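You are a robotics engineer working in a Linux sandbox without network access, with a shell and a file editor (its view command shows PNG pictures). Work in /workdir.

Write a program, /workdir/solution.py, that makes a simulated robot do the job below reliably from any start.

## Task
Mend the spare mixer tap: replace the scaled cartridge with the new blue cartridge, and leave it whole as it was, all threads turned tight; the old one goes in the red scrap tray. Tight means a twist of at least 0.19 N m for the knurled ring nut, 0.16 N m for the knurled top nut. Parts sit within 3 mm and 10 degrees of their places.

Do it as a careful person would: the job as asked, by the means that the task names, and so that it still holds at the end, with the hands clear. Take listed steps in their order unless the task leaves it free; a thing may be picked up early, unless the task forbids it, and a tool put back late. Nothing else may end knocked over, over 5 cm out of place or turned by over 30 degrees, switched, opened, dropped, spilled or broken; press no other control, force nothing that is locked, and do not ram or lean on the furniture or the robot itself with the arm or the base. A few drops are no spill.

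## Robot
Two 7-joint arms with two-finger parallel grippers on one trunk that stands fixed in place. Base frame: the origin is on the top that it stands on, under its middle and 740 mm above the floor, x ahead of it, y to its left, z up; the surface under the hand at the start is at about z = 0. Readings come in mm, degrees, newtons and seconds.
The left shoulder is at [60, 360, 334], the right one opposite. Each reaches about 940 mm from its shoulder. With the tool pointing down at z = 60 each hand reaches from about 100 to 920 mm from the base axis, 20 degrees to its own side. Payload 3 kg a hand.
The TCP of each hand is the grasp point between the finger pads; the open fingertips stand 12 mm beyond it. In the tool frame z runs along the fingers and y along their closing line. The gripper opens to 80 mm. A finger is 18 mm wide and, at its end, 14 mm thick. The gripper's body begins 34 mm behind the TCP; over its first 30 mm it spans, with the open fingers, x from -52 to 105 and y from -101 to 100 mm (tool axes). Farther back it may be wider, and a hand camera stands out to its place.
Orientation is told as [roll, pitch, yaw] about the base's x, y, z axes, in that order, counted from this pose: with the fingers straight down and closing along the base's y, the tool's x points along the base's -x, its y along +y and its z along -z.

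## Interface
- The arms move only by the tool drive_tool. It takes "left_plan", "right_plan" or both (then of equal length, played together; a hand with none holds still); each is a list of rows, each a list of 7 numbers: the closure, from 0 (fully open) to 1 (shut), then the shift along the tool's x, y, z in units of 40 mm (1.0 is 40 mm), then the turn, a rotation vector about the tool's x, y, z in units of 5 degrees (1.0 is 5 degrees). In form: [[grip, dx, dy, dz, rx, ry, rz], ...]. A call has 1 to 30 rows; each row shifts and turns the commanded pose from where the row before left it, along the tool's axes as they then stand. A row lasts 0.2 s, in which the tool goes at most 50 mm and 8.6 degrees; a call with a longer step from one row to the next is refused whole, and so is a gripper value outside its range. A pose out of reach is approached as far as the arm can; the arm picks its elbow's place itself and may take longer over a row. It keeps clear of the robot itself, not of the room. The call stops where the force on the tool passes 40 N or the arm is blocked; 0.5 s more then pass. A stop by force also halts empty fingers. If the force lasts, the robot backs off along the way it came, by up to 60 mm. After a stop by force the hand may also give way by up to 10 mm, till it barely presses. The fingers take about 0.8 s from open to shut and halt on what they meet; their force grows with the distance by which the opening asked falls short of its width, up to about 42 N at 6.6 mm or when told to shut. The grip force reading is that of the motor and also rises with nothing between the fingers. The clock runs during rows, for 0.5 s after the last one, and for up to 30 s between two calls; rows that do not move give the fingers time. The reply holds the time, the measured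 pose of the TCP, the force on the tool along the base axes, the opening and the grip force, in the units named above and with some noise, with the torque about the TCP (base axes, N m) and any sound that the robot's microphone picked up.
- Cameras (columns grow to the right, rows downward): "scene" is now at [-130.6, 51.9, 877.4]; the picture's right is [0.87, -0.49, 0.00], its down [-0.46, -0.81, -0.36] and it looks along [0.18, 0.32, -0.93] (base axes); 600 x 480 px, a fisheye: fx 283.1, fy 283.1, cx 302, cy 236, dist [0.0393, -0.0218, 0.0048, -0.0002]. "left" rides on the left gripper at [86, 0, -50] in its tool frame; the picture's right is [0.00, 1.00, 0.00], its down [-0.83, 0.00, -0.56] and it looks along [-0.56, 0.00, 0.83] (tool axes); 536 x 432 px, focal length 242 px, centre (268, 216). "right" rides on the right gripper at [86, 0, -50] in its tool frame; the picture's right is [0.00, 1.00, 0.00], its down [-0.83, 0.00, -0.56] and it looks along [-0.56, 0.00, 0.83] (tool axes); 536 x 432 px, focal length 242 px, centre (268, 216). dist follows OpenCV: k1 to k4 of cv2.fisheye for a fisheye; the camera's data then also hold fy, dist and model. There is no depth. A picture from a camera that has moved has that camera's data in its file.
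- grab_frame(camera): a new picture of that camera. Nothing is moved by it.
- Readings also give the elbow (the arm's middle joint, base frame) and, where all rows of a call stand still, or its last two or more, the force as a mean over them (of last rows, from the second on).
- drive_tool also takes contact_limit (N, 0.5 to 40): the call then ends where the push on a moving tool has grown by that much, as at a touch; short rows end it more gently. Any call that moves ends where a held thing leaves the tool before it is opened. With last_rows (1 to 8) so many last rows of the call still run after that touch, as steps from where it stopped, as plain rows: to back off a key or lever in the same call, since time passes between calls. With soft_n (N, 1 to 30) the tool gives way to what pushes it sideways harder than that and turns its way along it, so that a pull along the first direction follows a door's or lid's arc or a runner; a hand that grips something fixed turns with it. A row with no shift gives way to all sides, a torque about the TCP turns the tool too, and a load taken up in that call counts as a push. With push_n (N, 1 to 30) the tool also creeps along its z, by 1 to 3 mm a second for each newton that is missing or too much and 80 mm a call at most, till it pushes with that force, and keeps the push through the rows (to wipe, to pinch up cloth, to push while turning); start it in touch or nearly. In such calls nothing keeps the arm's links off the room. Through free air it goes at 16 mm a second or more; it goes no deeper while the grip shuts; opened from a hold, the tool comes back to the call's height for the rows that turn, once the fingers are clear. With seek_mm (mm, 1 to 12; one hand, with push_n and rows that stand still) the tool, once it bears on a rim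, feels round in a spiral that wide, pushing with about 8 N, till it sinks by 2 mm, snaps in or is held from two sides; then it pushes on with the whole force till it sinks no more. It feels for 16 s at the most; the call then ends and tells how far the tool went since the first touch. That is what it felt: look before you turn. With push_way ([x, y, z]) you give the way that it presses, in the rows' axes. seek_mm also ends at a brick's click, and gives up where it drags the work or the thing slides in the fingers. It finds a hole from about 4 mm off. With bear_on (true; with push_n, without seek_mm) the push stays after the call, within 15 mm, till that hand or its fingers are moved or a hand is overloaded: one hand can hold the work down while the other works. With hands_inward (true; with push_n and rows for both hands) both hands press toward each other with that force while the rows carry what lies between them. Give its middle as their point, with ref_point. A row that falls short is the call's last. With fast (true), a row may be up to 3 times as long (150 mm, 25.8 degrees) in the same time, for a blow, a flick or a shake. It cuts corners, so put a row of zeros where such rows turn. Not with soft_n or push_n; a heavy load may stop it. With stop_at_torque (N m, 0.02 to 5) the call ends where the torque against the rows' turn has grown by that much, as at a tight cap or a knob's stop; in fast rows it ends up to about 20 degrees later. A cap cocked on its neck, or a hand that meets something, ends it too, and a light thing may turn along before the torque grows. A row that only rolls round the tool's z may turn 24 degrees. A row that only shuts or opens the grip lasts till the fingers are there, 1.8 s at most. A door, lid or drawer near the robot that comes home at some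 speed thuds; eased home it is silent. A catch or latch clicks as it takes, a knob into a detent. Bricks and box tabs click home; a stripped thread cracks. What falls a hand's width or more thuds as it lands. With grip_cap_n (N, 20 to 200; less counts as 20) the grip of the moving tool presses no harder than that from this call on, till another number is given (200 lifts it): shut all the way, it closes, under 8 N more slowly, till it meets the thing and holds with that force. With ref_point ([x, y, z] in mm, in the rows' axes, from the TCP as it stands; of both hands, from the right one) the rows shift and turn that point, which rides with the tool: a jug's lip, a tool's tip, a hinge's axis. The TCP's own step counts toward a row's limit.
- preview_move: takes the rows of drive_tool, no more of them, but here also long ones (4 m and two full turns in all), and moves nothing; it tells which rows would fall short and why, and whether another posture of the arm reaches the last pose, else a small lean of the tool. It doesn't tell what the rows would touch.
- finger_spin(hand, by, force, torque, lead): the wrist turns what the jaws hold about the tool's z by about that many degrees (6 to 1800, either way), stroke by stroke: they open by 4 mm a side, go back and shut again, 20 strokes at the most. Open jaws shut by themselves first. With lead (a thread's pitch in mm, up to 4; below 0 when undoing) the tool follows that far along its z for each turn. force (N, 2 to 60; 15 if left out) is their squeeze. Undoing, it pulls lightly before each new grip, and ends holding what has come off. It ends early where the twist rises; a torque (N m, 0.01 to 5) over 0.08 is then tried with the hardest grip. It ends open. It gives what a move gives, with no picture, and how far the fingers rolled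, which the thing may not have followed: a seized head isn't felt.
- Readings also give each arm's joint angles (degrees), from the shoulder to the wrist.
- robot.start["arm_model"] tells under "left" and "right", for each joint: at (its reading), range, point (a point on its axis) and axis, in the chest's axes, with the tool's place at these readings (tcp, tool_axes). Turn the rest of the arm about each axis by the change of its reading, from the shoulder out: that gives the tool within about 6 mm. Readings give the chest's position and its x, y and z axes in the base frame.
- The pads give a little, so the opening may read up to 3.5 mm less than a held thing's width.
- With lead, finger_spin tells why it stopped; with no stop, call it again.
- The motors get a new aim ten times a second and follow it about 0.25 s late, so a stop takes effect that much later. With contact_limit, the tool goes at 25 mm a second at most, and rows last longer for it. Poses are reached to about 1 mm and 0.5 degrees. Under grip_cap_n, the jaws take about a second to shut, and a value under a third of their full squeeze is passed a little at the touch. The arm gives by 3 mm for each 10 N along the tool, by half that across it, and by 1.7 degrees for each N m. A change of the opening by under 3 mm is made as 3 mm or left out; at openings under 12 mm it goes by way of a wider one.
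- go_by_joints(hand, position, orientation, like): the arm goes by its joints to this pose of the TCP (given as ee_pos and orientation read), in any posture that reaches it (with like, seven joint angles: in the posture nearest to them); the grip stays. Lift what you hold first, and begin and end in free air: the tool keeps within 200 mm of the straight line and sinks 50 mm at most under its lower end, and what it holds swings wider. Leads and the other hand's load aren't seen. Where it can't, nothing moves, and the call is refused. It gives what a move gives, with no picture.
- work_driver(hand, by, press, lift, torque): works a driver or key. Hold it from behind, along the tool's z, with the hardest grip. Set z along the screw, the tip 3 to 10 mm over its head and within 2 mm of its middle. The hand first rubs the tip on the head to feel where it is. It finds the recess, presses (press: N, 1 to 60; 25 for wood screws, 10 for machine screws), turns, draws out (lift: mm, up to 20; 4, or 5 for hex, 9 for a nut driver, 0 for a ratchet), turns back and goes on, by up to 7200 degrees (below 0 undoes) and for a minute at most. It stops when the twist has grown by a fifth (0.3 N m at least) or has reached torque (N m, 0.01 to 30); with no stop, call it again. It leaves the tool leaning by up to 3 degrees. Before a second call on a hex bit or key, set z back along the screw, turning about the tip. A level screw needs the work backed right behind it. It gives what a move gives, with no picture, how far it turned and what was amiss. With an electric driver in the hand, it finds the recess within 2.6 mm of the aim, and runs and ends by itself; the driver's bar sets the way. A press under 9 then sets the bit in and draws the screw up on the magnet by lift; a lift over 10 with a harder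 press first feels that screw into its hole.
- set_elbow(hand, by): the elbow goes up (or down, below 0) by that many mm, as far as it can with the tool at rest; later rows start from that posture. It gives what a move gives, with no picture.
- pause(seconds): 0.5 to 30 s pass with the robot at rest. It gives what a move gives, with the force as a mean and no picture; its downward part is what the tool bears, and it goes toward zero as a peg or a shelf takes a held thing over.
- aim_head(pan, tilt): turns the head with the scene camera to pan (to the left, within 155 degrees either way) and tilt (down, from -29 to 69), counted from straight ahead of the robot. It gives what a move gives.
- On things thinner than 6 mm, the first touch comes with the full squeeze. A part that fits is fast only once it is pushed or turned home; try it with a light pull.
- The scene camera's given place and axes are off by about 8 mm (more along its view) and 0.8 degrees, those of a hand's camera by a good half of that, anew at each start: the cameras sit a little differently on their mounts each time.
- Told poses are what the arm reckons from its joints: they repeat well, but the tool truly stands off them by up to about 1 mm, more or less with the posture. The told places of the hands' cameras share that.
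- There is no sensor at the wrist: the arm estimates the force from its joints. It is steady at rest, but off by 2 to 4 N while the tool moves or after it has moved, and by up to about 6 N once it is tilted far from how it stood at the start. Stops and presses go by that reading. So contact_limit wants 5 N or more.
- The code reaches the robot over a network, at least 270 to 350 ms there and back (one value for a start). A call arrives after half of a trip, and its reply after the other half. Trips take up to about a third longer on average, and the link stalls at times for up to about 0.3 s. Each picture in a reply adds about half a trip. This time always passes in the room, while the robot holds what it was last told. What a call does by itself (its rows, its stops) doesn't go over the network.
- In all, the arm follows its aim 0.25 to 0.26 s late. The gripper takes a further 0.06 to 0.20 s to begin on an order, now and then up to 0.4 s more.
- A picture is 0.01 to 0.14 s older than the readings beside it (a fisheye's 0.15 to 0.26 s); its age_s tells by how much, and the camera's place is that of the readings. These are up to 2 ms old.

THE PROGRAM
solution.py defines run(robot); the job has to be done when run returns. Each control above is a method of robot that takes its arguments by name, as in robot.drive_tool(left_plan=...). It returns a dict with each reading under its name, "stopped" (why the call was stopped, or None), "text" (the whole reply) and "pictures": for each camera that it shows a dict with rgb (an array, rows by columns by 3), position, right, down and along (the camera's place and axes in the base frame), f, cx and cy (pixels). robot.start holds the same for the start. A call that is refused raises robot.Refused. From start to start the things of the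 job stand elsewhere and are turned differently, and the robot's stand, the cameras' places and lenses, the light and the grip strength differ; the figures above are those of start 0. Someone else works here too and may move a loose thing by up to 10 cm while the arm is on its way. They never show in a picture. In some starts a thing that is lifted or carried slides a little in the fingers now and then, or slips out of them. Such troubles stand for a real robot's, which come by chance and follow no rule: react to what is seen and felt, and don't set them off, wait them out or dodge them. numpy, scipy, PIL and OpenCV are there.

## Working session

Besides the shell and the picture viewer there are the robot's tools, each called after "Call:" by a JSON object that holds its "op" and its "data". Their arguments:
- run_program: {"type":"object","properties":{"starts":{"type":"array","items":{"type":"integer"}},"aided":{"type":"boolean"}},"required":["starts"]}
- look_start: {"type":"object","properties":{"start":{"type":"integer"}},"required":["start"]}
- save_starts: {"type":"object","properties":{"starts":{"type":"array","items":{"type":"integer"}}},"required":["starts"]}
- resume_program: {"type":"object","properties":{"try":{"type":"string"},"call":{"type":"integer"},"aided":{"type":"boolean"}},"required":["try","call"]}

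Start 0 reads:
clock: 0.0
left_ee_pos: [422.2, 361.1, 342.6]
left_orientation: [0.0, 0.0, -0.1]
left_wrist_force: [0.0, 0.0, 0.0]
left_torque: [0.0, 0.0, 0.0]
left_opening: 80.1
left_grasp_force: 0.0
left_joint angles: [-0.4, -33.9, 0.2, 149.6, 0.2, 64.2, -0.4]
left_elbow: [-47.9, 359.0, 642.0]
right_ee_pos: [544.3, -147.5, 375.7]
right_orientation: [0.0, 0.0, -0.1]
right_wrist_force: [0.0, 0.0, 0.0]
right_torque: [0.0, 0.0, 0.0]
right_opening: 80.1
right_grasp_force: 0.0
right_joint angles: [19.1, -4.9, 4.5, 117.8, 0.4, 67.2, 23.4]
right_elbow: [110.1, -335.9, 656.1]
chest position: [-0.0, -0.1, 334.1]
chest axes: [[1.0, 0.0, 0.0], [0.0, 1.0, 0.0], [0.0, 0.0, 1.0]]
head pan, tilt: [60.5, 68.8]
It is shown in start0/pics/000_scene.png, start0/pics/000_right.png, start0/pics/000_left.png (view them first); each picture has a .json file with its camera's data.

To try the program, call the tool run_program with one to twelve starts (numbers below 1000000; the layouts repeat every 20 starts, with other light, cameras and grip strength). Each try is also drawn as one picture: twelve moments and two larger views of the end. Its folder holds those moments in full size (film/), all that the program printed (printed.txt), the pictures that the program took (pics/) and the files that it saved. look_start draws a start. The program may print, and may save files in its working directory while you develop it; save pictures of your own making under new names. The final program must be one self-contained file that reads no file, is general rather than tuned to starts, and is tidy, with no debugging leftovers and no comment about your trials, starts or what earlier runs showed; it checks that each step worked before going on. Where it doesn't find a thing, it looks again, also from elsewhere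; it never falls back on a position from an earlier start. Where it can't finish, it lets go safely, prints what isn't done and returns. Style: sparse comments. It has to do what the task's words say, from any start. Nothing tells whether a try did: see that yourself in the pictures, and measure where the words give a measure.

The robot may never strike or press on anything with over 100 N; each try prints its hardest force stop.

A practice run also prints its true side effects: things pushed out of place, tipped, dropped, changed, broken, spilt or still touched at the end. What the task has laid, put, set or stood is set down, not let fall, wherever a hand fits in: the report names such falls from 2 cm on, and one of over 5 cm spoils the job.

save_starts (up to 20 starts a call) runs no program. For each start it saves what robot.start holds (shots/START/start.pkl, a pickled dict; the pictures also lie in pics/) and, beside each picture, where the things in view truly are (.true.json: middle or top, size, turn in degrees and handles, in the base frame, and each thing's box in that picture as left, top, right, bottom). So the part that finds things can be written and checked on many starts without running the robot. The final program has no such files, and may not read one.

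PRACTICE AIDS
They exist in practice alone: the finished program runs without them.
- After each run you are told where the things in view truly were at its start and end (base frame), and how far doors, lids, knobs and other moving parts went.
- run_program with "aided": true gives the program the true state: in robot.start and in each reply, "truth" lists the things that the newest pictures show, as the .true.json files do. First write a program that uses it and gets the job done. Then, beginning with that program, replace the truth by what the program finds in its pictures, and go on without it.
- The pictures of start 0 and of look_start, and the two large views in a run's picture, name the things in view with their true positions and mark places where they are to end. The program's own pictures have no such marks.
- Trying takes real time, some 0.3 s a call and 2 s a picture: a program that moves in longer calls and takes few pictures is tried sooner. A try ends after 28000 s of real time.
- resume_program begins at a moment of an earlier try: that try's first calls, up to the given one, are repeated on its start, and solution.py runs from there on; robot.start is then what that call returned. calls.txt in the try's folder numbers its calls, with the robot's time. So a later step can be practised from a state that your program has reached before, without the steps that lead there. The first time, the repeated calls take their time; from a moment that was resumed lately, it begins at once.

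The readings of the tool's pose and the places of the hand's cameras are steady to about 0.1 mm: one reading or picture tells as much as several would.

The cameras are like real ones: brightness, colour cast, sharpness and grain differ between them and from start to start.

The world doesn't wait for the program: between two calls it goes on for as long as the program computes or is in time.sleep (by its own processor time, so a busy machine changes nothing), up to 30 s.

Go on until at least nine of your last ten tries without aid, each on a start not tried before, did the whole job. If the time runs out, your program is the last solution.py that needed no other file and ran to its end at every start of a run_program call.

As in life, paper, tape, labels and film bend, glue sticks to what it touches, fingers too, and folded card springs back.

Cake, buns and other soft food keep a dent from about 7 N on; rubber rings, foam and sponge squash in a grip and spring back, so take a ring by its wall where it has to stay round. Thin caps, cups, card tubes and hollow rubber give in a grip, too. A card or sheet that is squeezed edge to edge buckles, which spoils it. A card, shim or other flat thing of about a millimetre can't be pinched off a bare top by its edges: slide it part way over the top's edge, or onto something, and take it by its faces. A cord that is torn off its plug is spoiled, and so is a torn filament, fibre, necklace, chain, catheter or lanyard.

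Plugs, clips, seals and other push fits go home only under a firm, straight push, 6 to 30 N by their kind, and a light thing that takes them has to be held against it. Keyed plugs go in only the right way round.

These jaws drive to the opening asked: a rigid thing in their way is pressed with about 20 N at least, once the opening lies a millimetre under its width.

```bash
cd /workdir; ls -laR . | head -50; cat start0/pics/*.json; nproc; free -g; python3 -c "import cv2, scipy, numpy, sys; print(cv2.__version__, scipy.__version__, numpy.__version__, sys.version)"; pip list 2>/dev/null
```

```text
.:
total 16
drwxr-xr-x  4 agent agent 4096 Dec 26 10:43 .
drwxr-xr-x 22 root  root  4096 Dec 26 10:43 ..
drwxr-xr-x  2 agent agent 4096 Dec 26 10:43 pics
drwxr-xr-x  3 agent agent 4096 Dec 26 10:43 start0

./pics:
total 8
drwxr-xr-x 2 agent agent 4096 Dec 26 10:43 .
drwxr-xr-x 4 agent agent 4096 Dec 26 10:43 ..

./start0:
total 12
drwxr-xr-x 3 agent agent 4096 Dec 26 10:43 .
drwxr-xr-x 4 agent agent 4096 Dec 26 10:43 ..
drwxr-xr-x 2 agent agent 4096 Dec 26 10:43 pics

./start0/pics:
total 1080
drwxr-xr-x 2 agent agent   4096 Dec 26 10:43 .
drwxr-xr-x 3 agent agent   4096 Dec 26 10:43 ..
-rw-r--r-- 1 agent agent    194 Jan  1  1970 000_left.json
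-rw-r--r-- 1 agent agent 296527 Jan  1  1970 000_left.png
-rw-r--r-- 1 agent agent    193 Jan  1  1970 000_right.json
-rw-r--r-- 1 agent agent 320211 Jan  1  1970 000_right.png
-rw-r--r-- 1 agent agent    270 Jan  1  1970 000_scene.json
-rw-r--r-- 1 agent agent 460878 Jan  1  1970 000_scene.png
{"position": [335.5, 361.2, 393.5], "right": [0.0012, 1.0, -0.0012], "down": [0.8269, -0.0004, 0.5624], "along": [0.5624, -0.0017, -0.8269], "f": 241.5, "cx": 268.0, "cy": 216.0, "age_s": 0.039}{"position": [458.6, -147.3, 426.5], "right": [0.0005, 1.0, -0.001], "down": [0.8276, 0.0001, 0.5612], "along": [0.5612, -0.0012, -0.8276], "f": 241.5, "cx": 268.0, "cy": 216.0, "age_s": 0.036}{"position": [-130.6, 51.9, 877.4], "right": [0.8701, -0.4929, 0.0], "down": [-0.4594, -0.811, -0.3624], "along": [0.1786, 0.3153, -0.932], "f": 283.1, "cx": 302.0, "cy": 236.0, "fy": 283.1, "dist": [0.0393, -0.0218, 0.0048, -0.0002], "model": "fisheye", "age_s": 0.234}2
               total        used        free      shared  buff/cache   available
Mem:               3           0           3           0           0           3
Swap:              0           0           0
4.12.0 1.16.1 2.3.5 3.13.15 (main, Aug  5 2026, 12:25:43) [GCC 15.3.0]
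```

View /workdir/start0/pics/000_scene.png

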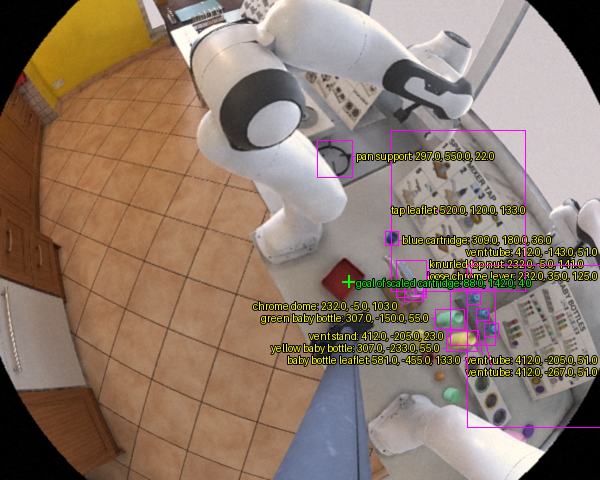

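View /workdir/start0/pics/000_right.png

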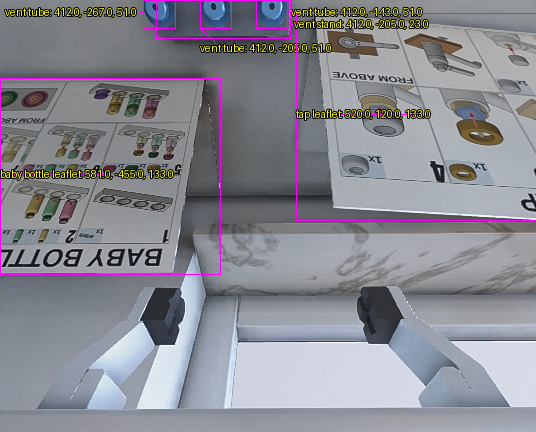

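View /workdir/start0/pics/000_left.png

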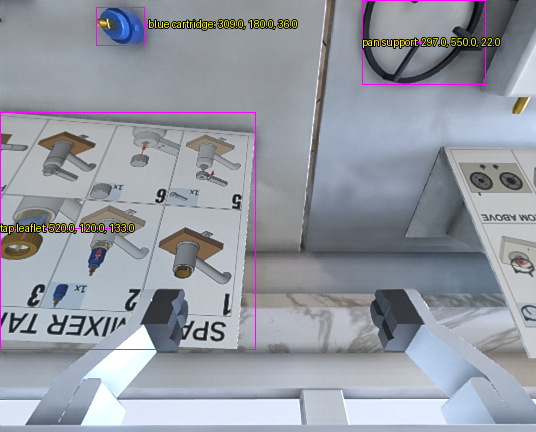

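Call:
{"op": "save_starts", "data": {"starts": [0,1,2,3,4,5,6,7,8,9,10,11,12,13,14,15,16,17,18,19]}}

```text
shots/0: start.pkl, pics/000_scene.true.json, pics/000_right.true.json, pics/000_left.true.json
shots/1: start.pkl, pics/000_scene.true.json, pics/000_right.true.json, pics/000_left.true.json
shots/2: start.pkl, pics/000_scene.true.json, pics/000_right.true.json, pics/000_left.true.json
shots/3: start.pkl, pics/000_scene.true.json, pics/000_right.true.json, pics/000_left.true.json
shots/4: start.pkl, pics/000_scene.true.json, pics/000_right.true.json, pics/000_left.true.json
shots/5: start.pkl, pics/000_scene.true.json, pics/000_right.true.json, pics/000_left.true.json
shots/6: start.pkl, pics/000_scene.true.json, pics/000_right.true.json, pics/000_left.true.json
shots/7: start.pkl, pics/000_scene.true.json, pics/000_right.true.json, pics/000_left.true.json
shots/8: start.pkl, pics/000_scene.true.json, pics/000_right.true.json, pics/000_left.true.json
shots/9: start.pkl, pics/000_scene.true.json, pics/000_right.true.json, pics/000_left.true.json
shots/10: start.pkl, pics/000_scene.true.json, pics/000_right.true.json, pics/000_left.true.json
shots/11: start.pkl, pics/000_scene.true.json, pics/000_right.true.json, pics/000_left.true.json
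shots/12: start.pkl, pics/000_scene.true.json, pics/000_right.true.json, pics/000_left.true.json
shots/13: start.pkl, pics/000_scene.true.json, pics/000_right.true.json, pics/000_left.true.json
shots/14: start.pkl, pics/000_scene.true.json, pics/000_right.true.json, pics/000_left.true.json
shots/15: start.pkl, pics/000_scene.true.json, pics/000_right.true.json, pics/000_left.true.json
shots/16: start.pkl, pics/000_scene.true.json, pics/000_right.true.json, pics/000_left.true.json
shots/17: start.pkl, pics/000_scene.true.json, pics/000_right.true.json, pics/000_left.true.json
shots/18: start.pkl, pics/000_scene.true.json, pics/000_right.true.json, pics/000_left.true.json
shots/19: start.pkl, pics/000_scene.true.json, pics/000_right.true.json, pics/000_left.true.json
```

Call:
{"op": "look_start", "data": {"start": 1}}

```text
clock: 0.0
left_ee_pos: [415.9, 358.0, 395.6]
left_orientation: [0.0, -0.1, 0.1]
left_wrist_force: [0.0, 0.0, 0.0]
left_torque: [0.0, 0.0, 0.0]
left_opening: 80.1
left_grasp_force: 0.1
left_joint angles: [2.2, -36.9, -1.6, 143.9, -1.0, 72.9, 1.4]
left_elbow: [-64.0, 366.9, 636.0]
right_ee_pos: [612.7, 18.8, 336.6]
right_orientation: [0.0, 0.0, 0.0]
right_wrist_force: [0.0, 0.0, 0.0]
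right_torque: [0.0, 0.0, 0.0]
right_opening: 80.1
right_grasp_force: 0.0
right_joint angles: [31.0, 21.6, 4.2, 88.4, -1.6, 70.0, 35.4]
right_elbow: [222.1, -254.8, 597.1]
chest position: [0.3, -0.1, 334.1]
chest axes: [[1.0, 0.0, 0.0], [0.0, 1.0, 0.0], [0.0, 0.0, 1.0]]
head pan, tilt: [11.7, 58.1]
pictures: runs/002_start1/pics/000_scene.png, runs/002_start1/pics/000_right.png, runs/002_start1/pics/000_left.png
```

```bash
cd /workdir; ls shots/0 shots/0/pics; cat shots/0/pics/000_scene.true.json; echo; python3 -c "
import pickle
s=pickle.load(open('shots/0/start.pkl','rb'))
for k,v in s.items():
    if k=='pictures':
        for c,p in v.items(): print(c,{a:(b if a!='rgb' else b.shape) for a,b in p.items()})
    else: print(k,repr(v))
"
```

```text
shots/0:
pics
start.pkl

shots/0/pics:
000_left.json
000_left.png
000_left.true.json
000_right.json
000_right.png
000_right.true.json
000_scene.json
000_scene.png
000_scene.true.json
{"time_s": 0.0, "things": [{"name": "blue cartridge", "centre": [309.0, 180.0, 36.0], "size": [35.0, 38.0, 72.0], "yaw": 177.0, "tilt": 0, "foot_top_z": [0.0, 72.0], "box": [385, 231, 398, 245]}, {"name": "loose chrome lever", "centre": [232.0, 35.0, 125.0], "size": [117.0, 38.0, 16.0], "yaw": -90.0, "tilt": 0, "foot_top_z": [117.0, 133.0], "box": [396, 260, 426, 297]}, {"name": "chrome dome", "centre": [232.0, -5.0, 103.0], "size": [51.0, 51.0, 27.0], "yaw": -90.0, "tilt": 0, "foot_top_z": [89.0, 116.0], "box": [404, 284, 423, 301]}, {"name": "knurled top nut", "centre": [232.0, -5.0, 141.0], "size": [24.0, 24.0, 15.0], "yaw": -90.0, "tilt": 0, "foot_top_z": [133.0, 148.0], "box": [415, 284, 425, 294]}, {"name": "mend scrap", "top": [88.0, 142.0, 4.0], "size": [109.0, 89.0], "yaw": 17.0}, {"name": "vent tube", "centre": [412.0, -143.0, 51.0],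 "size": [34.0, 34.0, 93.0], "yaw": 90.0, "tilt": 0, "foot_top_z": [4.0, 97.0], "box": [467, 292, 480, 304]}, {"name": "vent tube", "centre": [412.0, -205.0, 51.0], "size": [34.0, 34.0, 93.0], "yaw": 90.0, "tilt": 0, "foot_top_z": [4.0, 97.0], "box": [476, 308, 489, 320]}, {"name": "vent tube", "centre": [412.0, -267.0, 51.0], "size": [34.0, 34.0, 93.0], "yaw": 90.0, "tilt": 0, "foot_top_z": [4.0, 97.0], "box": [484, 323, 498, 336]}, {"name": "tap leaflet", "centre": [520.0, 120.0, 133.0], "size": [420.0, 193.0, 265.0], "yaw": -94.0, "tilt": 0, "foot_top_z": [0.0, 265.0], "box": [391, 130, 525, 291]}, {"name": "vent stand", "centre": [412.0, -205.0, 23.0], "size": [170.0, 45.0, 45.0], "yaw": -90.0, "tilt": 0, "foot_top_z": [0.0, 45.0], "box": [450, 289, 495, 345]}, {"name": "pan support", "centre": [297.0, 550.0, 22.0], "size": [141.0, 141.0, 44.0], "yaw": -70.0, "tilt": 0, "foot_top_z": [0.0, 44.0], "box": [317, 140, 352, 177]}, {"name": "green baby bottle", "centre": [307.0, -150.0, 55.0], "size": [50.0, 50.0, 110.0], "yaw": -70.0, "tilt": 0, "foot_top_z": [0.0, 110.0], "box": [435, 309, 464, 329]}, {"name": "yellow baby bottle", "centre": [307.0, -233.0, 55.0], "size": [50.0, 50.0, 110.0], "yaw": -50.0, "tilt": 0, "foot_top_z": [0.0, 110.0], "box": [446, 330, 477, 351]}, {"name": "baby bottle leaflet", "centre": [581.0, -455.0, 133.0], "size": [420.0, 193.0, 265.0], "yaw": -90.0, "tilt": 0, "foot_top_z": [0.0, 265.0], "box": [467, 265, 622, 427]}]}
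stopped None
text 'clock: 0.0\nleft_ee_pos: [422.2, 361.1, 342.6]\nleft_orientation: [0.0, 0.0, -0.1]\nleft_wrist_force: [0.0, 0.0, 0.0]\nleft_torque: [0.0, 0.0, 0.0]\nleft_opening: 80.1\nleft_grasp_force: 0.0\nleft_joint angles: [-0.4, -33.9, 0.2, 149.6, 0.2, 64.2, -0.4]\nleft_elbow: [-47.9, 359.0, 642.0]\nright_ee_pos: [544.3, -147.5, 375.7]\nright_orientation: [0.0, 0.0, -0.1]\nright_wrist_force: [0.0, 0.0, 0.0]\nright_torque: [0.0, 0.0, 0.0]\nright_opening: 80.1\nright_grasp_force: 0.0\nright_joint angles: [19.1, -4.9, 4.5, 117.8, 0.4, 67.2, 23.4]\nright_elbow: [110.1, -335.9, 656.1]\nchest position: [-0.0, -0.1, 334.1]\nchest axes: [[1.0, 0.0, 0.0], [0.0, 1.0, 0.0], [0.0, 0.0, 1.0]]\nhead pan, tilt: [60.5, 68.8]'
clock 0.0
left_ee_pos [422.2, 361.1, 342.6]
left_orientation [0.0, 0.0, -0.1]
left_wrist_force [0.0, 0.0, 0.0]
left_torque [0.0, 0.0, 0.0]
left_opening 80.1
left_grasp_force 0.0
left_joint angles [-0.4, -33.9, 0.2, 149.6, 0.2, 64.2, -0.4]
left_elbow [-47.9, 359.0, 642.0]
right_ee_pos [544.3, -147.5, 375.7]
right_orientation [0.0, 0.0, -0.1]
right_wrist_force [0.0, 0.0, 0.0]
right_torque [0.0, 0.0, 0.0]
right_opening 80.1
right_grasp_force 0.0
right_joint angles [19.1, -4.9, 4.5, 117.8, 0.4, 67.2, 23.4]
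right_elbow [110.1, -335.9, 656.1]
chest position [-0.0, -0.1, 334.1]
chest axes [[1.0, 0.0, 0.0], [0.0, 1.0, 0.0], [0.0, 0.0, 1.0]]
head pan, tilt [60.5, 68.8]
scene {'position': array([-130.6,   51.9,  877.4]), 'right': array([ 0.8701, -0.4929,  0.    ]), 'down': array([-0.4594, -0.811 , -0.3624]), 'along': array([ 0.1786,  0.3153, -0.932 ]), 'f': 283.1, 'cx': 302.0, 'cy': 236.0, 'fy': 283.1, 'dist': array([ 0.0393, -0.0218,  0.0048, -0.0002]), 'model': 'fisheye', 'age_s': 0.234, 'rgb': (480, 600, 3)}
right {'position': array([ 458.6, -147.3,  426.5]), 'right': array([ 5.e-04,  1.e+00, -1.e-03]), 'down': array([8.276e-01, 1.000e-04, 5.612e-01]), 'along': array([ 0.5612, -0.0012, -0.8276]), 'f': 241.5, 'cx': 268.0, 'cy': 216.0, 'age_s': 0.036, 'rgb': (432, 536, 3)}
left {'position': array([335.5, 361.2, 393.5]), 'right': array([ 0.0012,  1.    , -0.0012]), 'down': array([ 8.269e-01, -4.000e-04,  5.624e-01]), 'along': array([ 0.5624, -0.0017, -0.8269]), 'f': 241.5, 'cx': 268.0, 'cy': 216.0, 'age_s': 0.039, 'rgb': (432, 536, 3)}
arm_model {'left': {'at': [-0.41, -33.88, 0.23, 149.64, 0.16, 64.22, -0.39], 'range': [[-164.0, 164.0], [-99.0, 99.0], [-164.0, 164.0], [6.0, 174.0], [-164.0, 164.0], [-33.0, 179.0], [-209.0, 119.0]], 'point': [[60.0, 360.0, 0.0], [60.0, 360.0, 0.0], [-116.1, 358.7, 262.4], [-47.7, 358.9, 308.4], [334.0, 360.6, 215.8], [334.0, 360.6, 215.8], [422.1, 361.0, 108.8]], 'axis': [[0.0, 0.0, -1.0], [-0.0072, 1.0, 0.0], [0.5574, 0.004, -0.8302], [-0.004, 1.0, 0.0022], [-0.9006, -0.0045, 0.4346], [-0.0051, 1.0, -0.0002], [-0.0004, 0.0002, 1.0]], 'slides': [False, False, False, False, False, False, False], 'tcp': [422.1, 361.0, 8.8], 'tool_axes': [[-1.0, 0.0017, -0.0004], [0.0017, 1.0, -0.0002], [0.0004, -0.0002, -1.0]]}, 'right': {'at': [19.07, -4.92, 4.48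, 117.79, 0.41, 67.17, 23.43], 'range': [[-164.0, 164.0], [-99.0, 99.0], [-164.0, 164.0], [6.0, 174.0], [-164.0, 164.0], [-33.0, 179.0], [-209.0, 119.0]], 'point': [[60.0, -360.0, 0.0], [60.0, -360.0, 0.0], [34.4, -368.9, 314.9], [109.7, -336.0, 321.9], [463.7, -182.4, 248.6], [463.7, -182.4, 248.6], [544.4, -147.5, 141.5]], 'axis': [[0.0, 0.0, 1.0], [-0.3268, 0.9451, 0.0], [-0.0811, -0.028, 0.9963], [-0.3993, 0.9168, -0.0067], [0.8457, 0.3655, -0.3888], [-0.3967, 0.9179, -0.0001], [-0.0007, -0.0004, -1.0]], 'slides': [False, False, False, False, False, False, False], 'tcp': [544.3, -147.5, 41.5], 'tool_axes': [[-1.0, 0.001, 0.0007], [0.001, 1.0, -0.0004], [-0.0007, -0.0004, -1.0]]}}
```

View /workdir/runs/002_start1/pics/000_scene.png

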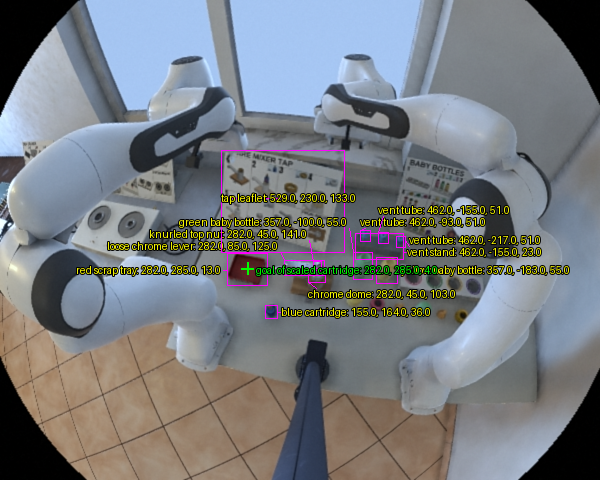

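```bash
cd /workdir; cat > tab.py <<'E'
import json,pickle,glob
for i in range(20):
    s=pickle.load(open(f'shots/{i}/start.pkl','rb'))
    th={}
    for c in ('scene','left','right'):
        for t in json.load(open(f'shots/{i}/pics/000_{c}.true.json'))['things']:
            th[(t['name'],tuple(t.get('centre',t.get('top'))))]=t
    print('==',i,s['left_ee_pos'],s['right_ee_pos'],s['head pan, tilt'],s['pictures']['scene']['position'],s['chest position'], s['pictures']['left']['f'], s['pictures']['right']['f'])
    for (n,c),t in sorted(th.items()):
        print('   ',n,c,t['size'],t['yaw'])
E
python3 tab.py | grep -v "vent tube" | head -330
```

```text
== 0 [422.2, 361.1, 342.6] [544.3, -147.5, 375.7] [60.5, 68.8] [-130.6   51.9  877.4] [-0.0, -0.1, 334.1] 241.5 241.5
    baby bottle leaflet (581.0, -455.0, 133.0) [420.0, 193.0, 265.0] -90.0
    blue cartridge (309.0, 180.0, 36.0) [35.0, 38.0, 72.0] 177.0
    chrome dome (232.0, -5.0, 103.0) [51.0, 51.0, 27.0] -90.0
    green baby bottle (307.0, -150.0, 55.0) [50.0, 50.0, 110.0] -70.0
    knurled top nut (232.0, -5.0, 141.0) [24.0, 24.0, 15.0] -90.0
    loose chrome lever (232.0, 35.0, 125.0) [117.0, 38.0, 16.0] -90.0
    mend scrap (88.0, 142.0, 4.0) [109.0, 89.0] 17.0
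    pan support (297.0, 550.0, 22.0) [141.0, 141.0, 44.0] -70.0
    tap leaflet (520.0, 120.0, 133.0) [420.0, 193.0, 265.0] -94.0
    vent stand (412.0, -205.0, 23.0) [170.0, 45.0, 45.0] -90.0
    yellow baby bottle (307.0, -233.0, 55.0) [50.0, 50.0, 110.0] -50.0
== 1 [415.9, 358.0, 395.6] [612.7, 18.8, 336.6] [11.7, 58.1] [-87.1  15.1 889.9] [0.3, -0.1, 334.1] 241.5 241.5
    blue cartridge (155.0, 164.0, 36.0) [35.0, 38.0, 72.0] 70.0
    chrome dome (282.0, 45.0, 103.0) [51.0, 51.0, 27.0] -90.0
    green baby bottle (357.0, -100.0, 55.0) [50.0, 50.0, 110.0] -70.0
    knurled top nut (282.0, 45.0, 141.0) [24.0, 24.0, 15.0] -90.0
    loose chrome lever (282.0, 85.0, 125.0) [117.0, 38.0, 16.0] -90.0
    mend scrap (282.0, 285.0, 4.0) [109.0, 89.0] -90.0
    red scrap tray (282.0, 285.0, 13.0) [115.0, 95.0, 25.0] -90.0
    tap leaflet (529.0, 230.0, 133.0) [420.0, 193.0, 265.0] -97.0
    vent stand (462.0, -155.0, 23.0) [170.0, 45.0, 45.0] -90.0
    yellow baby bottle (357.0, -183.0, 55.0) [50.0, 50.0, 110.0] -50.0
== 2 [390.2, 546.9, 408.8] [543.3, 103.6, 389.6] [15.7, 68.8] [-102.5   16.2  877.4] [-0.0, -0.1, 334.1] 241.5 241.5
    baby bottle leaflet (631.0, -105.0, 133.0) [420.0, 193.0, 265.0] -90.0
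    chrome dome (282.0, 345.0, 103.0) [51.0, 51.0, 27.0] -90.0
    green baby bottle (357.0, 200.0, 55.0) [50.0, 50.0, 110.0] -70.0
    knurled top nut (282.0, 345.0, 141.0) [24.0, 24.0, 15.0] -90.0
    loose chrome lever (282.0, 385.0, 125.0) [117.0, 38.0, 16.0] -90.0
    mend scrap (282.0, 585.0, 4.0) [109.0, 89.0] -90.0
    red scrap tray (282.0, 585.0, 13.0) [115.0, 95.0, 25.0] -90.0
    tap leaflet (628.0, 493.0, 133.0) [420.0, 193.0, 265.0] -90.0
    vent stand (462.0, 145.0, 23.0) [170.0, 45.0, 45.0] -90.0
    yellow baby bottle (357.0, 117.0, 55.0) [50.0, 50.0, 110.0] -50.0
== 3 [387.0, 346.2, 408.7] [517.2, -63.8, 357.0] [-9.3, 68.0] [-100.    -9.8  878.2] [-0.0, -0.1, 334.0] 241.5 241.5
    blue cartridge (389.0, -26.0, 36.0) [35.0, 38.0, 72.0] -111.0
    chrome dome (282.0, 45.0, 103.0) [51.0, 51.0, 27.0] -90.0
    green baby bottle (357.0, -100.0, 55.0) [50.0, 50.0, 110.0] -70.0
    knurled top nut (282.0, 45.0, 141.0) [24.0, 24.0, 15.0] -90.0
    loose chrome lever (282.0, 85.0, 125.0) [117.0, 38.0, 16.0] -90.0
    mend scrap (282.0, 285.0, 4.0) [109.0, 89.0] -90.0
    red scrap tray (282.0, 285.0, 13.0) [115.0, 95.0, 25.0] -90.0
    tap leaflet (559.0, 237.0, 133.0) [420.0, 193.0, 265.0] -83.0
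    vent stand (462.0, -155.0, 23.0) [170.0, 45.0, 45.0] -90.0
    yellow baby bottle (357.0, -183.0, 55.0) [50.0, 50.0, 110.0] -50.0
    yellow hood (247.0, -93.0, 23.0) [47.0, 47.0, 46.0] 90.0
== 4 [461.9, 476.8, 389.2] [552.2, 93.0, 329.3] [44.1, 68.8] [-117.2   41.5  877.4] [0.2, -0.0, 334.1] 241.5 241.5
    blue cartridge (370.0, 187.0, 36.0) [35.0, 38.0, 72.0] 107.0
    chrome dome (282.0, 95.0, 103.0) [51.0, 51.0, 27.0] -90.0
    green baby bottle (357.0, -50.0, 55.0) [50.0, 50.0, 110.0] -70.0
    knurled top nut (282.0, 95.0, 141.0) [24.0, 24.0, 15.0] -90.0
    loose chrome lever (282.0, 135.0, 125.0) [117.0, 38.0, 16.0] -90.0
    mend scrap (198.0, 279.0, 4.0) [109.0, 89.0] 81.0
    pan support (347.0, 650.0, 22.0) [141.0, 141.0, 44.0] -70.0
    tap leaflet (616.0, 197.0, 133.0) [420.0, 193.0, 265.0] -88.0
    vent stand (462.0, -105.0, 23.0) [170.0, 45.0, 45.0] -90.0
    yellow baby bottle (357.0, -133.0, 55.0) [50.0, 50.0, 110.0] -50.0
    yellow hood (247.0, -43.0, 23.0) [47.0, 47.0, 46.0] 90.0
== 5 [491.0, 437.9, 421.0] [556.9, 2.2, 405.1] [33.6, 68.8] [-110.2   33.   877.4] [0.1, 0.2, 334.3] 241.5 241.5
    blue cartridge (366.0, 163.0, 36.0) [35.0, 38.0, 72.0] 161.0
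    chrome dome (282.0, 45.0, 103.0) [51.0, 51.0, 27.0] -90.0
    green baby bottle (357.0, -100.0, 55.0) [50.0, 50.0, 110.0] -70.0
    knurled top nut (282.0, 45.0, 141.0) [24.0, 24.0, 15.0] -90.0
    loose chrome lever (282.0, 85.0, 125.0) [117.0, 38.0, 16.0] -90.0
    mend scrap (217.0, 238.0, 4.0) [109.0, 89.0] -173.0
    tap leaflet (612.0, 176.0, 133.0) [420.0, 193.0, 265.0] -86.0
    vent stand (462.0, -155.0, 23.0) [170.0, 45.0, 45.0] -90.0
== 6 [490.6, 459.1, 318.7] [484.0, -25.4, 360.1] [30.4, 68.8] [-108.5   30.2  877.4] [-0.0, 0.0, 334.3] 241.5 241.5
    blue cartridge (180.0, 105.0, 36.0) [35.0, 38.0, 72.0] -81.0
    chrome dome (282.0, 45.0, 103.0) [51.0, 51.0, 27.0] -90.0
    green baby bottle (357.0, -100.0, 55.0) [50.0, 50.0, 110.0] -70.0
    knurled top nut (282.0, 45.0, 141.0) [24.0, 24.0, 15.0] -90.0
    loose chrome lever (282.0, 85.0, 125.0) [117.0, 38.0, 16.0] -90.0
    mend scrap (282.0, 285.0, 4.0) [109.0, 89.0] -90.0
    pan support (347.0, 600.0, 22.0) [141.0, 141.0, 44.0] -70.0
    pink collar (247.0, -171.0, 10.0) [46.0, 46.0, 20.0] 90.0
    red scrap tray (282.0, 285.0, 13.0) [115.0, 95.0, 25.0] -90.0
    tap leaflet (613.0, 240.0, 133.0) [420.0, 193.0, 265.0] -93.0
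    vent stand (462.0, -155.0, 23.0) [170.0, 45.0, 45.0] -90.0
    yellow baby bottle (357.0, -183.0, 55.0) [50.0, 50.0, 110.0] -50.0
    yellow hood (247.0, -93.0, 23.0) [47.0, 47.0, 46.0] 90.0
== 7 [401.2, 545.4, 392.7] [480.7, 66.8, 411.5] [30.2, 48.2] [-86.   43.1 903.8] [-0.1, -0.0, 334.0] 241.5 241.5
    baby bottle leaflet (631.0, -105.0, 133.0) [420.0, 193.0, 265.0] -90.0
    blue cartridge (384.0, 281.0, 36.0) [35.0, 38.0, 72.0] 162.0
    bottle holder (357.0, -105.0, 16.0) [330.0, 85.0, 32.0] -90.0
    chrome dome (282.0, 345.0, 103.0) [51.0, 51.0, 27.0] -90.0
    green baby bottle (357.0, 200.0, 55.0) [50.0, 50.0, 110.0] -70.0
    knurled top nut (282.0, 345.0, 141.0) [24.0, 24.0, 15.0] -90.0
    loose chrome lever (282.0, 385.0, 125.0) [117.0, 38.0, 16.0] -90.0
    red scrap tray (208.0, 570.0, 13.0) [115.0, 95.0, 25.0] 87.0
    tap leaflet (560.0, 505.0, 133.0) [420.0, 193.0, 265.0] -81.0
    vent stand (462.0, 145.0, 23.0) [170.0, 45.0, 45.0] -90.0
    yellow baby bottle (357.0, 117.0, 55.0) [50.0, 50.0, 110.0] -50.0
== 8 [421.8, 452.4, 368.5] [545.6, 85.7, 383.6] [48.3, 68.8] [-120.3   44.7  877.4] [-0.0, 0.0, 334.0] 241.5 241.5
    blue cartridge (103.0, 178.0, 36.0) [35.0, 38.0, 72.0] -69.0
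    chrome dome (232.0, 45.0, 103.0) [51.0, 51.0, 27.0] -90.0
    knurled top nut (232.0, 45.0, 141.0) [24.0, 24.0, 15.0] -90.0
    loose chrome lever (232.0, 85.0, 125.0) [117.0, 38.0, 16.0] -90.0
    mend scrap (232.0, 285.0, 4.0) [109.0, 89.0] -90.0
    pan support (297.0, 600.0, 22.0) [141.0, 141.0, 44.0] -70.0
    red scrap tray (232.0, 285.0, 13.0) [115.0, 95.0, 25.0] -90.0
    tap leaflet (472.0, 177.0, 133.0) [420.0, 193.0, 265.0] -103.0
== 9 [413.1, 463.6, 363.5] [483.7, -31.2, 427.1] [36.6, 66.4] [-109.3   37.7  880. ] [0.1, -0.0, 333.9] 241.5 241.5
    blue cartridge (140.0, 72.0, 36.0) [35.0, 38.0, 72.0] -87.0
    chrome dome (282.0, 45.0, 103.0) [51.0, 51.0, 27.0] -90.0
    green baby bottle (357.0, -100.0, 55.0) [50.0, 50.0, 110.0] -70.0
    knurled top nut (282.0, 45.0, 141.0) [24.0, 24.0, 15.0] -90.0
    loose chrome lever (282.0, 85.0, 125.0) [117.0, 38.0, 16.0] -90.0
    mend scrap (282.0, 285.0, 4.0) [109.0, 89.0] -90.0
    pan support (347.0, 600.0, 22.0) [141.0, 141.0, 44.0] -70.0
    red scrap tray (282.0, 285.0, 13.0) [115.0, 95.0, 25.0] -90.0
    tap leaflet (567.0, 177.0, 133.0) [420.0, 193.0, 265.0] -105.0
    vent stand (462.0, -155.0, 23.0) [170.0, 45.0, 45.0] -90.0
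    yellow baby bottle (357.0, -183.0, 55.0) [50.0, 50.0, 110.0] -50.0
== 10 [356.7, 431.1, 424.9] [507.4, 100.3, 341.8] [51.2, 48.0] [-106.3   66.9  904.1] [0.0, -0.1, 333.9] 241.5 241.5
    blue cartridge (199.0, 222.0, 36.0) [35.0, 38.0, 72.0] -51.0
    chrome dome (232.0, 95.0, 103.0) [51.0, 51.0, 27.0] -90.0
    green baby bottle (307.0, -50.0, 55.0) [50.0, 50.0, 110.0] -70.0
    knurled top nut (232.0, 95.0, 141.0) [24.0, 24.0, 15.0] -90.0
    loose chrome lever (232.0, 135.0, 125.0) [117.0, 38.0, 16.0] -90.0
    mend scrap (232.0, 335.0, 4.0) [109.0, 89.0] -90.0
    red scrap tray (232.0, 335.0, 13.0) [115.0, 95.0, 25.0] -90.0
    tap leaflet (580.0, 278.0, 133.0) [420.0, 193.0, 265.0] -89.0
    vent stand (412.0, -105.0, 23.0) [170.0, 45.0, 45.0] -90.0
    yellow baby bottle (307.0, -133.0, 55.0) [50.0, 50.0, 110.0] -50.0
== 11 [481.1, 498.8, 356.4] [556.0, 64.7, 353.6] [29.7, 66.0] [-104.7   31.5  880.4] [-0.1, -0.2, 334.0] 241.5 241.5
    blue cartridge (164.0, 231.0, 36.0) [35.0, 38.0, 72.0] 19.0
    chrome dome (282.0, 45.0, 103.0) [51.0, 51.0, 27.0] -90.0
    green baby bottle (357.0, -100.0, 55.0) [50.0, 50.0, 110.0] -70.0
    knurled top nut (282.0, 45.0, 141.0) [24.0, 24.0, 15.0] -90.0
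    loose chrome lever (282.0, 85.0, 125.0) [117.0, 38.0, 16.0] -90.0
    mend scrap (282.0, 285.0, 4.0) [109.0, 89.0] -90.0
    pan support (347.0, 600.0, 22.0) [141.0, 141.0, 44.0] -70.0
    tap leaflet (625.0, 74.0, 133.0) [420.0, 193.0, 265.0] -90.0
    vent stand (462.0, -155.0, 23.0) [170.0, 45.0, 45.0] -90.0
    yellow baby bottle (357.0, -183.0, 55.0) [50.0, 50.0, 110.0] -50.0
== 12 [385.4, 397.5, 412.8] [482.2, -52.6, 417.5] [-8.8, 58.0] [-86.3 -11.4 890.1] [0.0, 0.2, 334.1] 241.5 241.5
    blue cartridge (126.0, 199.0, 36.0) [35.0, 38.0, 72.0] -144.0
    chrome dome (282.0, 45.0, 103.0) [51.0, 51.0, 27.0] -90.0
    green baby bottle (357.0, -100.0, 55.0) [50.0, 50.0, 110.0] -70.0
    knurled top nut (282.0, 45.0, 141.0) [24.0, 24.0, 15.0] -90.0
    loose chrome lever (282.0, 85.0, 125.0) [117.0, 38.0, 16.0] -90.0
    mend scrap (254.0, 230.0, 4.0) [109.0, 89.0] 167.0
    pan support (347.0, 600.0, 22.0) [141.0, 141.0, 44.0] -70.0
    tap leaflet (609.0, 141.0, 133.0) [420.0, 193.0, 265.0] -93.0
    vent stand (462.0, -155.0, 23.0) [170.0, 45.0, 45.0] -90.0
    yellow baby bottle (357.0, -183.0, 55.0) [50.0, 50.0, 110.0] -50.0
== 13 [415.1, 527.9, 384.0] [565.2, 37.5, 363.5] [43.1, 68.8] [-116.4   40.7  877.5] [0.0, 0.2, 333.9] 241.5 241.5
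    baby bottle leaflet (631.0, -105.0, 133.0) [420.0, 193.0, 265.0] -90.0
    bottle holder (357.0, -105.0, 16.0) [330.0, 85.0, 32.0] -90.0
    chrome dome (282.0, 345.0, 103.0) [51.0, 51.0, 27.0] -90.0
    green baby bottle (357.0, 200.0, 55.0) [50.0, 50.0, 110.0] -70.0
    knurled top nut (282.0, 345.0, 141.0) [24.0, 24.0, 15.0] -90.0
    loose chrome lever (282.0, 385.0, 125.0) [117.0, 38.0, 16.0] -90.0
    mend scrap (282.0, 585.0, 4.0) [109.0, 89.0] -90.0
    red scrap tray (282.0, 585.0, 13.0) [115.0, 95.0, 25.0] -90.0
    tap leaflet (512.0, 494.0, 133.0) [420.0, 193.0, 265.0] -75.0
    vent stand (462.0, 145.0, 23.0) [170.0, 45.0, 45.0] -90.0
    yellow baby bottle (357.0, 117.0, 55.0) [50.0, 50.0, 110.0] -50.0
== 14 [452.1, 491.3, 350.2] [511.7, -47.9, 395.6] [41.1, 68.8] [-115.    39.3  877.4] [-0.1, -0.2, 334.1] 241.5 241.5
    blue cartridge (178.0, 169.0, 36.0) [35.0, 38.0, 72.0] -108.0
    chrome dome (282.0, 45.0, 103.0) [51.0, 51.0, 27.0] -90.0
    green baby bottle (357.0, -100.0, 55.0) [50.0, 50.0, 110.0] -70.0
    knurled top nut (282.0, 45.0, 141.0) [24.0, 24.0, 15.0] -90.0
    loose chrome lever (282.0, 85.0, 125.0) [117.0, 38.0, 16.0] -90.0
    mend scrap (282.0, 285.0, 4.0) [109.0, 89.0] -90.0
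    pan support (347.0, 600.0, 22.0) [141.0, 141.0, 44.0] -70.0
    red scrap tray (282.0, 285.0, 13.0) [115.0, 95.0, 25.0] -90.0
    tap leaflet (559.0, 195.0, 133.0) [420.0, 193.0, 265.0] -106.0
    vent stand (462.0, -155.0, 23.0) [170.0, 45.0, 45.0] -90.0
    yellow baby bottle (357.0, -183.0, 55.0) [50.0, 50.0, 110.0] -50.0
== 15 [315.1, 485.5, 331.4] [481.2, 60.2, 405.5] [29.4, 59.7] [-97.   35.4 887.8] [0.0, -0.2, 334.0] 241.5 241.5
    blue cartridge (332.0, 225.0, 36.0) [35.0, 38.0, 72.0] -28.0
    chrome dome (282.0, 95.0, 103.0) [51.0, 51.0, 27.0] -90.0
    coffee pot ring (172.0, 660.0, 6.0) [98.0, 98.0, 12.0] 90.0
    green baby bottle (357.0, -50.0, 55.0) [50.0, 50.0, 110.0] -70.0
    knurled top nut (282.0, 95.0, 141.0) [24.0, 24.0, 15.0] -90.0
    loose chrome lever (282.0, 135.0, 125.0) [117.0, 38.0, 16.0] -90.0
    mend scrap (282.0, 335.0, 4.0) [109.0, 89.0] -90.0
    pan support (347.0, 650.0, 22.0) [141.0, 141.0, 44.0] -70.0
    red scrap tray (282.0, 335.0, 13.0) [115.0, 95.0, 25.0] -90.0
    tap leaflet (612.0, 122.0, 133.0) [420.0, 193.0, 265.0] -90.0
    vent stand (462.0, -105.0, 23.0) [170.0, 45.0, 45.0] -90.0
    yellow baby bottle (357.0, -133.0, 55.0) [50.0, 50.0, 110.0] -50.0
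== 16 [494.6, 399.7, 415.0] [482.7, -49.0, 408.8] [-25.0, 68.8] [-105.9  -25.3  877.5] [-0.2, 0.1, 333.9] 241.5 241.5
    blue cartridge (380.0, -20.0, 36.0) [35.0, 38.0, 72.0] -36.0
    chrome dome (282.0, 45.0, 103.0) [51.0, 51.0, 27.0] -90.0
    green baby bottle (357.0, -100.0, 55.0) [50.0, 50.0, 110.0] -70.0
    knurled top nut (282.0, 45.0, 141.0) [24.0, 24.0, 15.0] -90.0
    loose chrome lever (282.0, 85.0, 125.0) [117.0, 38.0, 16.0] -90.0
    mend scrap (151.0, 208.0, 4.0) [109.0, 89.0] 8.0
    tap leaflet (534.0, 196.0, 133.0) [420.0, 193.0, 265.0] -90.0
    vent stand (462.0, -155.0, 23.0) [170.0, 45.0, 45.0] -90.0
    yellow baby bottle (357.0, -183.0, 55.0) [50.0, 50.0, 110.0] -50.0
    yellow hood (247.0, -93.0, 23.0) [47.0, 47.0, 46.0] 90.0
== 17 [436.8, 437.6, 404.7] [547.9, 3.8, 387.8] [9.2, 68.8] [-101.     9.6  877.4] [-0.1, -0.0, 333.9] 241.5 241.5
    blue cartridge (162.0, 236.0, 36.0) [35.0, 38.0, 72.0] -117.0
    chrome dome (282.0, 45.0, 103.0) [51.0, 51.0, 27.0] -90.0
    green baby bottle (357.0, -100.0, 55.0) [50.0, 50.0, 110.0] -70.0
    knurled top nut (282.0, 45.0, 141.0) [24.0, 24.0, 15.0] -90.0
    loose chrome lever (282.0, 85.0, 125.0) [117.0, 38.0, 16.0] -90.0
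    mend scrap (282.0, 285.0, 4.0) [109.0, 89.0] -90.0
    pan support (347.0, 600.0, 22.0) [141.0, 141.0, 44.0] -70.0
    tap leaflet (532.0, 187.0, 133.0) [420.0, 193.0, 265.0] -100.0
    vent stand (462.0, -155.0, 23.0) [170.0, 45.0, 45.0] -90.0
    yellow baby bottle (357.0, -183.0, 55.0) [50.0, 50.0, 110.0] -50.0
== 18 [466.5, 321.7, 351.9] [482.7, -50.0, 412.2] [-18.0, 61.1] [-93.  -21.7 886.1] [0.1, 0.0, 334.2] 241.5 241.5
    blue cartridge (228.0, 262.0, 36.0) [35.0, 38.0, 72.0] -125.0
    chrome dome (232.0, -5.0, 103.0) [51.0, 51.0, 27.0] -90.0
    green baby bottle (307.0, -150.0, 55.0) [50.0, 50.0, 110.0] -70.0
    knurled top nut (232.0, -5.0, 141.0) [24.0, 24.0, 15.0] -90.0
    loose chrome lever (232.0, 35.0, 125.0) [117.0, 38.0, 16.0] -90.0
    mend scrap (212.0, 157.0, 4.0) [109.0, 89.0] -4.0
    pan support (297.0, 550.0, 22.0) [141.0, 141.0, 44.0] -70.0
    tap leaflet (562.0, 29.0, 133.0) [420.0, 193.0, 265.0] -88.0
    vent stand (412.0, -205.0, 23.0) [170.0, 45.0, 45.0] -90.0
    yellow baby bottle (307.0, -233.0, 55.0) [50.0, 50.0, 110.0] -50.0
== 19 [381.2, 409.9, 394.7] [609.6, 22.1, 360.3] [61.8, 68.8] [-131.8   52.6  877.4] [0.0, -0.1, 333.9] 241.5 241.5
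    blue cartridge (126.0, 201.0, 36.0) [35.0, 38.0, 72.0] 10.0
    chrome dome (282.0, 45.0, 103.0) [51.0, 51.0, 27.0] -90.0
    green baby bottle (357.0, -100.0, 55.0) [50.0, 50.0, 110.0] -70.0
    knurled top nut (282.0, 45.0, 141.0) [24.0, 24.0, 15.0] -90.0
    loose chrome lever (282.0, 85.0, 125.0) [117.0, 38.0, 16.0] -90.0
    mend scrap (282.0, 285.0, 4.0) [109.0, 89.0] -90.0
    pan support (347.0, 600.0, 22.0) [141.0, 141.0, 44.0] -70.0
    red scrap tray (282.0, 285.0, 13.0) [115.0, 95.0, 25.0] -90.0
    tap leaflet (558.0, 229.0, 133.0) [420.0, 193.0, 265.0] -88.0
    vent stand (462.0, -155.0, 23.0) [170.0, 45.0, 45.0] -90.0
```

```bash
cd /workdir; cat > mont.py <<'E'
import sys,cv2,numpy as np
out=sys.argv[1]; cols=int(sys.argv[2]); sc=float(sys.argv[3]); fs=sys.argv[4:]
ims=[cv2.imread(f) for f in fs]
ims=[cv2.resize(i,None,fx=sc,fy=sc,interpolation=cv2.INTER_AREA if sc<1 else cv2.INTER_CUBIC) for i in ims]
h=max(i.shape[0] for i in ims);w=max(i.shape[1] for i in ims)
rows=(len(ims)+cols-1)//cols
M=np.zeros((rows*h,cols*w,3),np.uint8)
for k,i in enumerate(ims):
    M[k//cols*h:k//cols*h+i.shape[0],k%cols*w:k%cols*w+i.shape[1]]=i
    cv2.putText(M,fs[k].split('/')[-1][:-4] if 'shots' not in fs[k] else fs[k].split('/')[1],(k%cols*w+3,k//cols*h+14),0,0.45,(0,255,0),1)
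cv2.imwrite(out,M)
E
mkdir -p v; python3 mont.py v/m.png 3 1 shots/{0,1,2,3,4,5}/pics/000_scene.png
```

```text
(no output)
```

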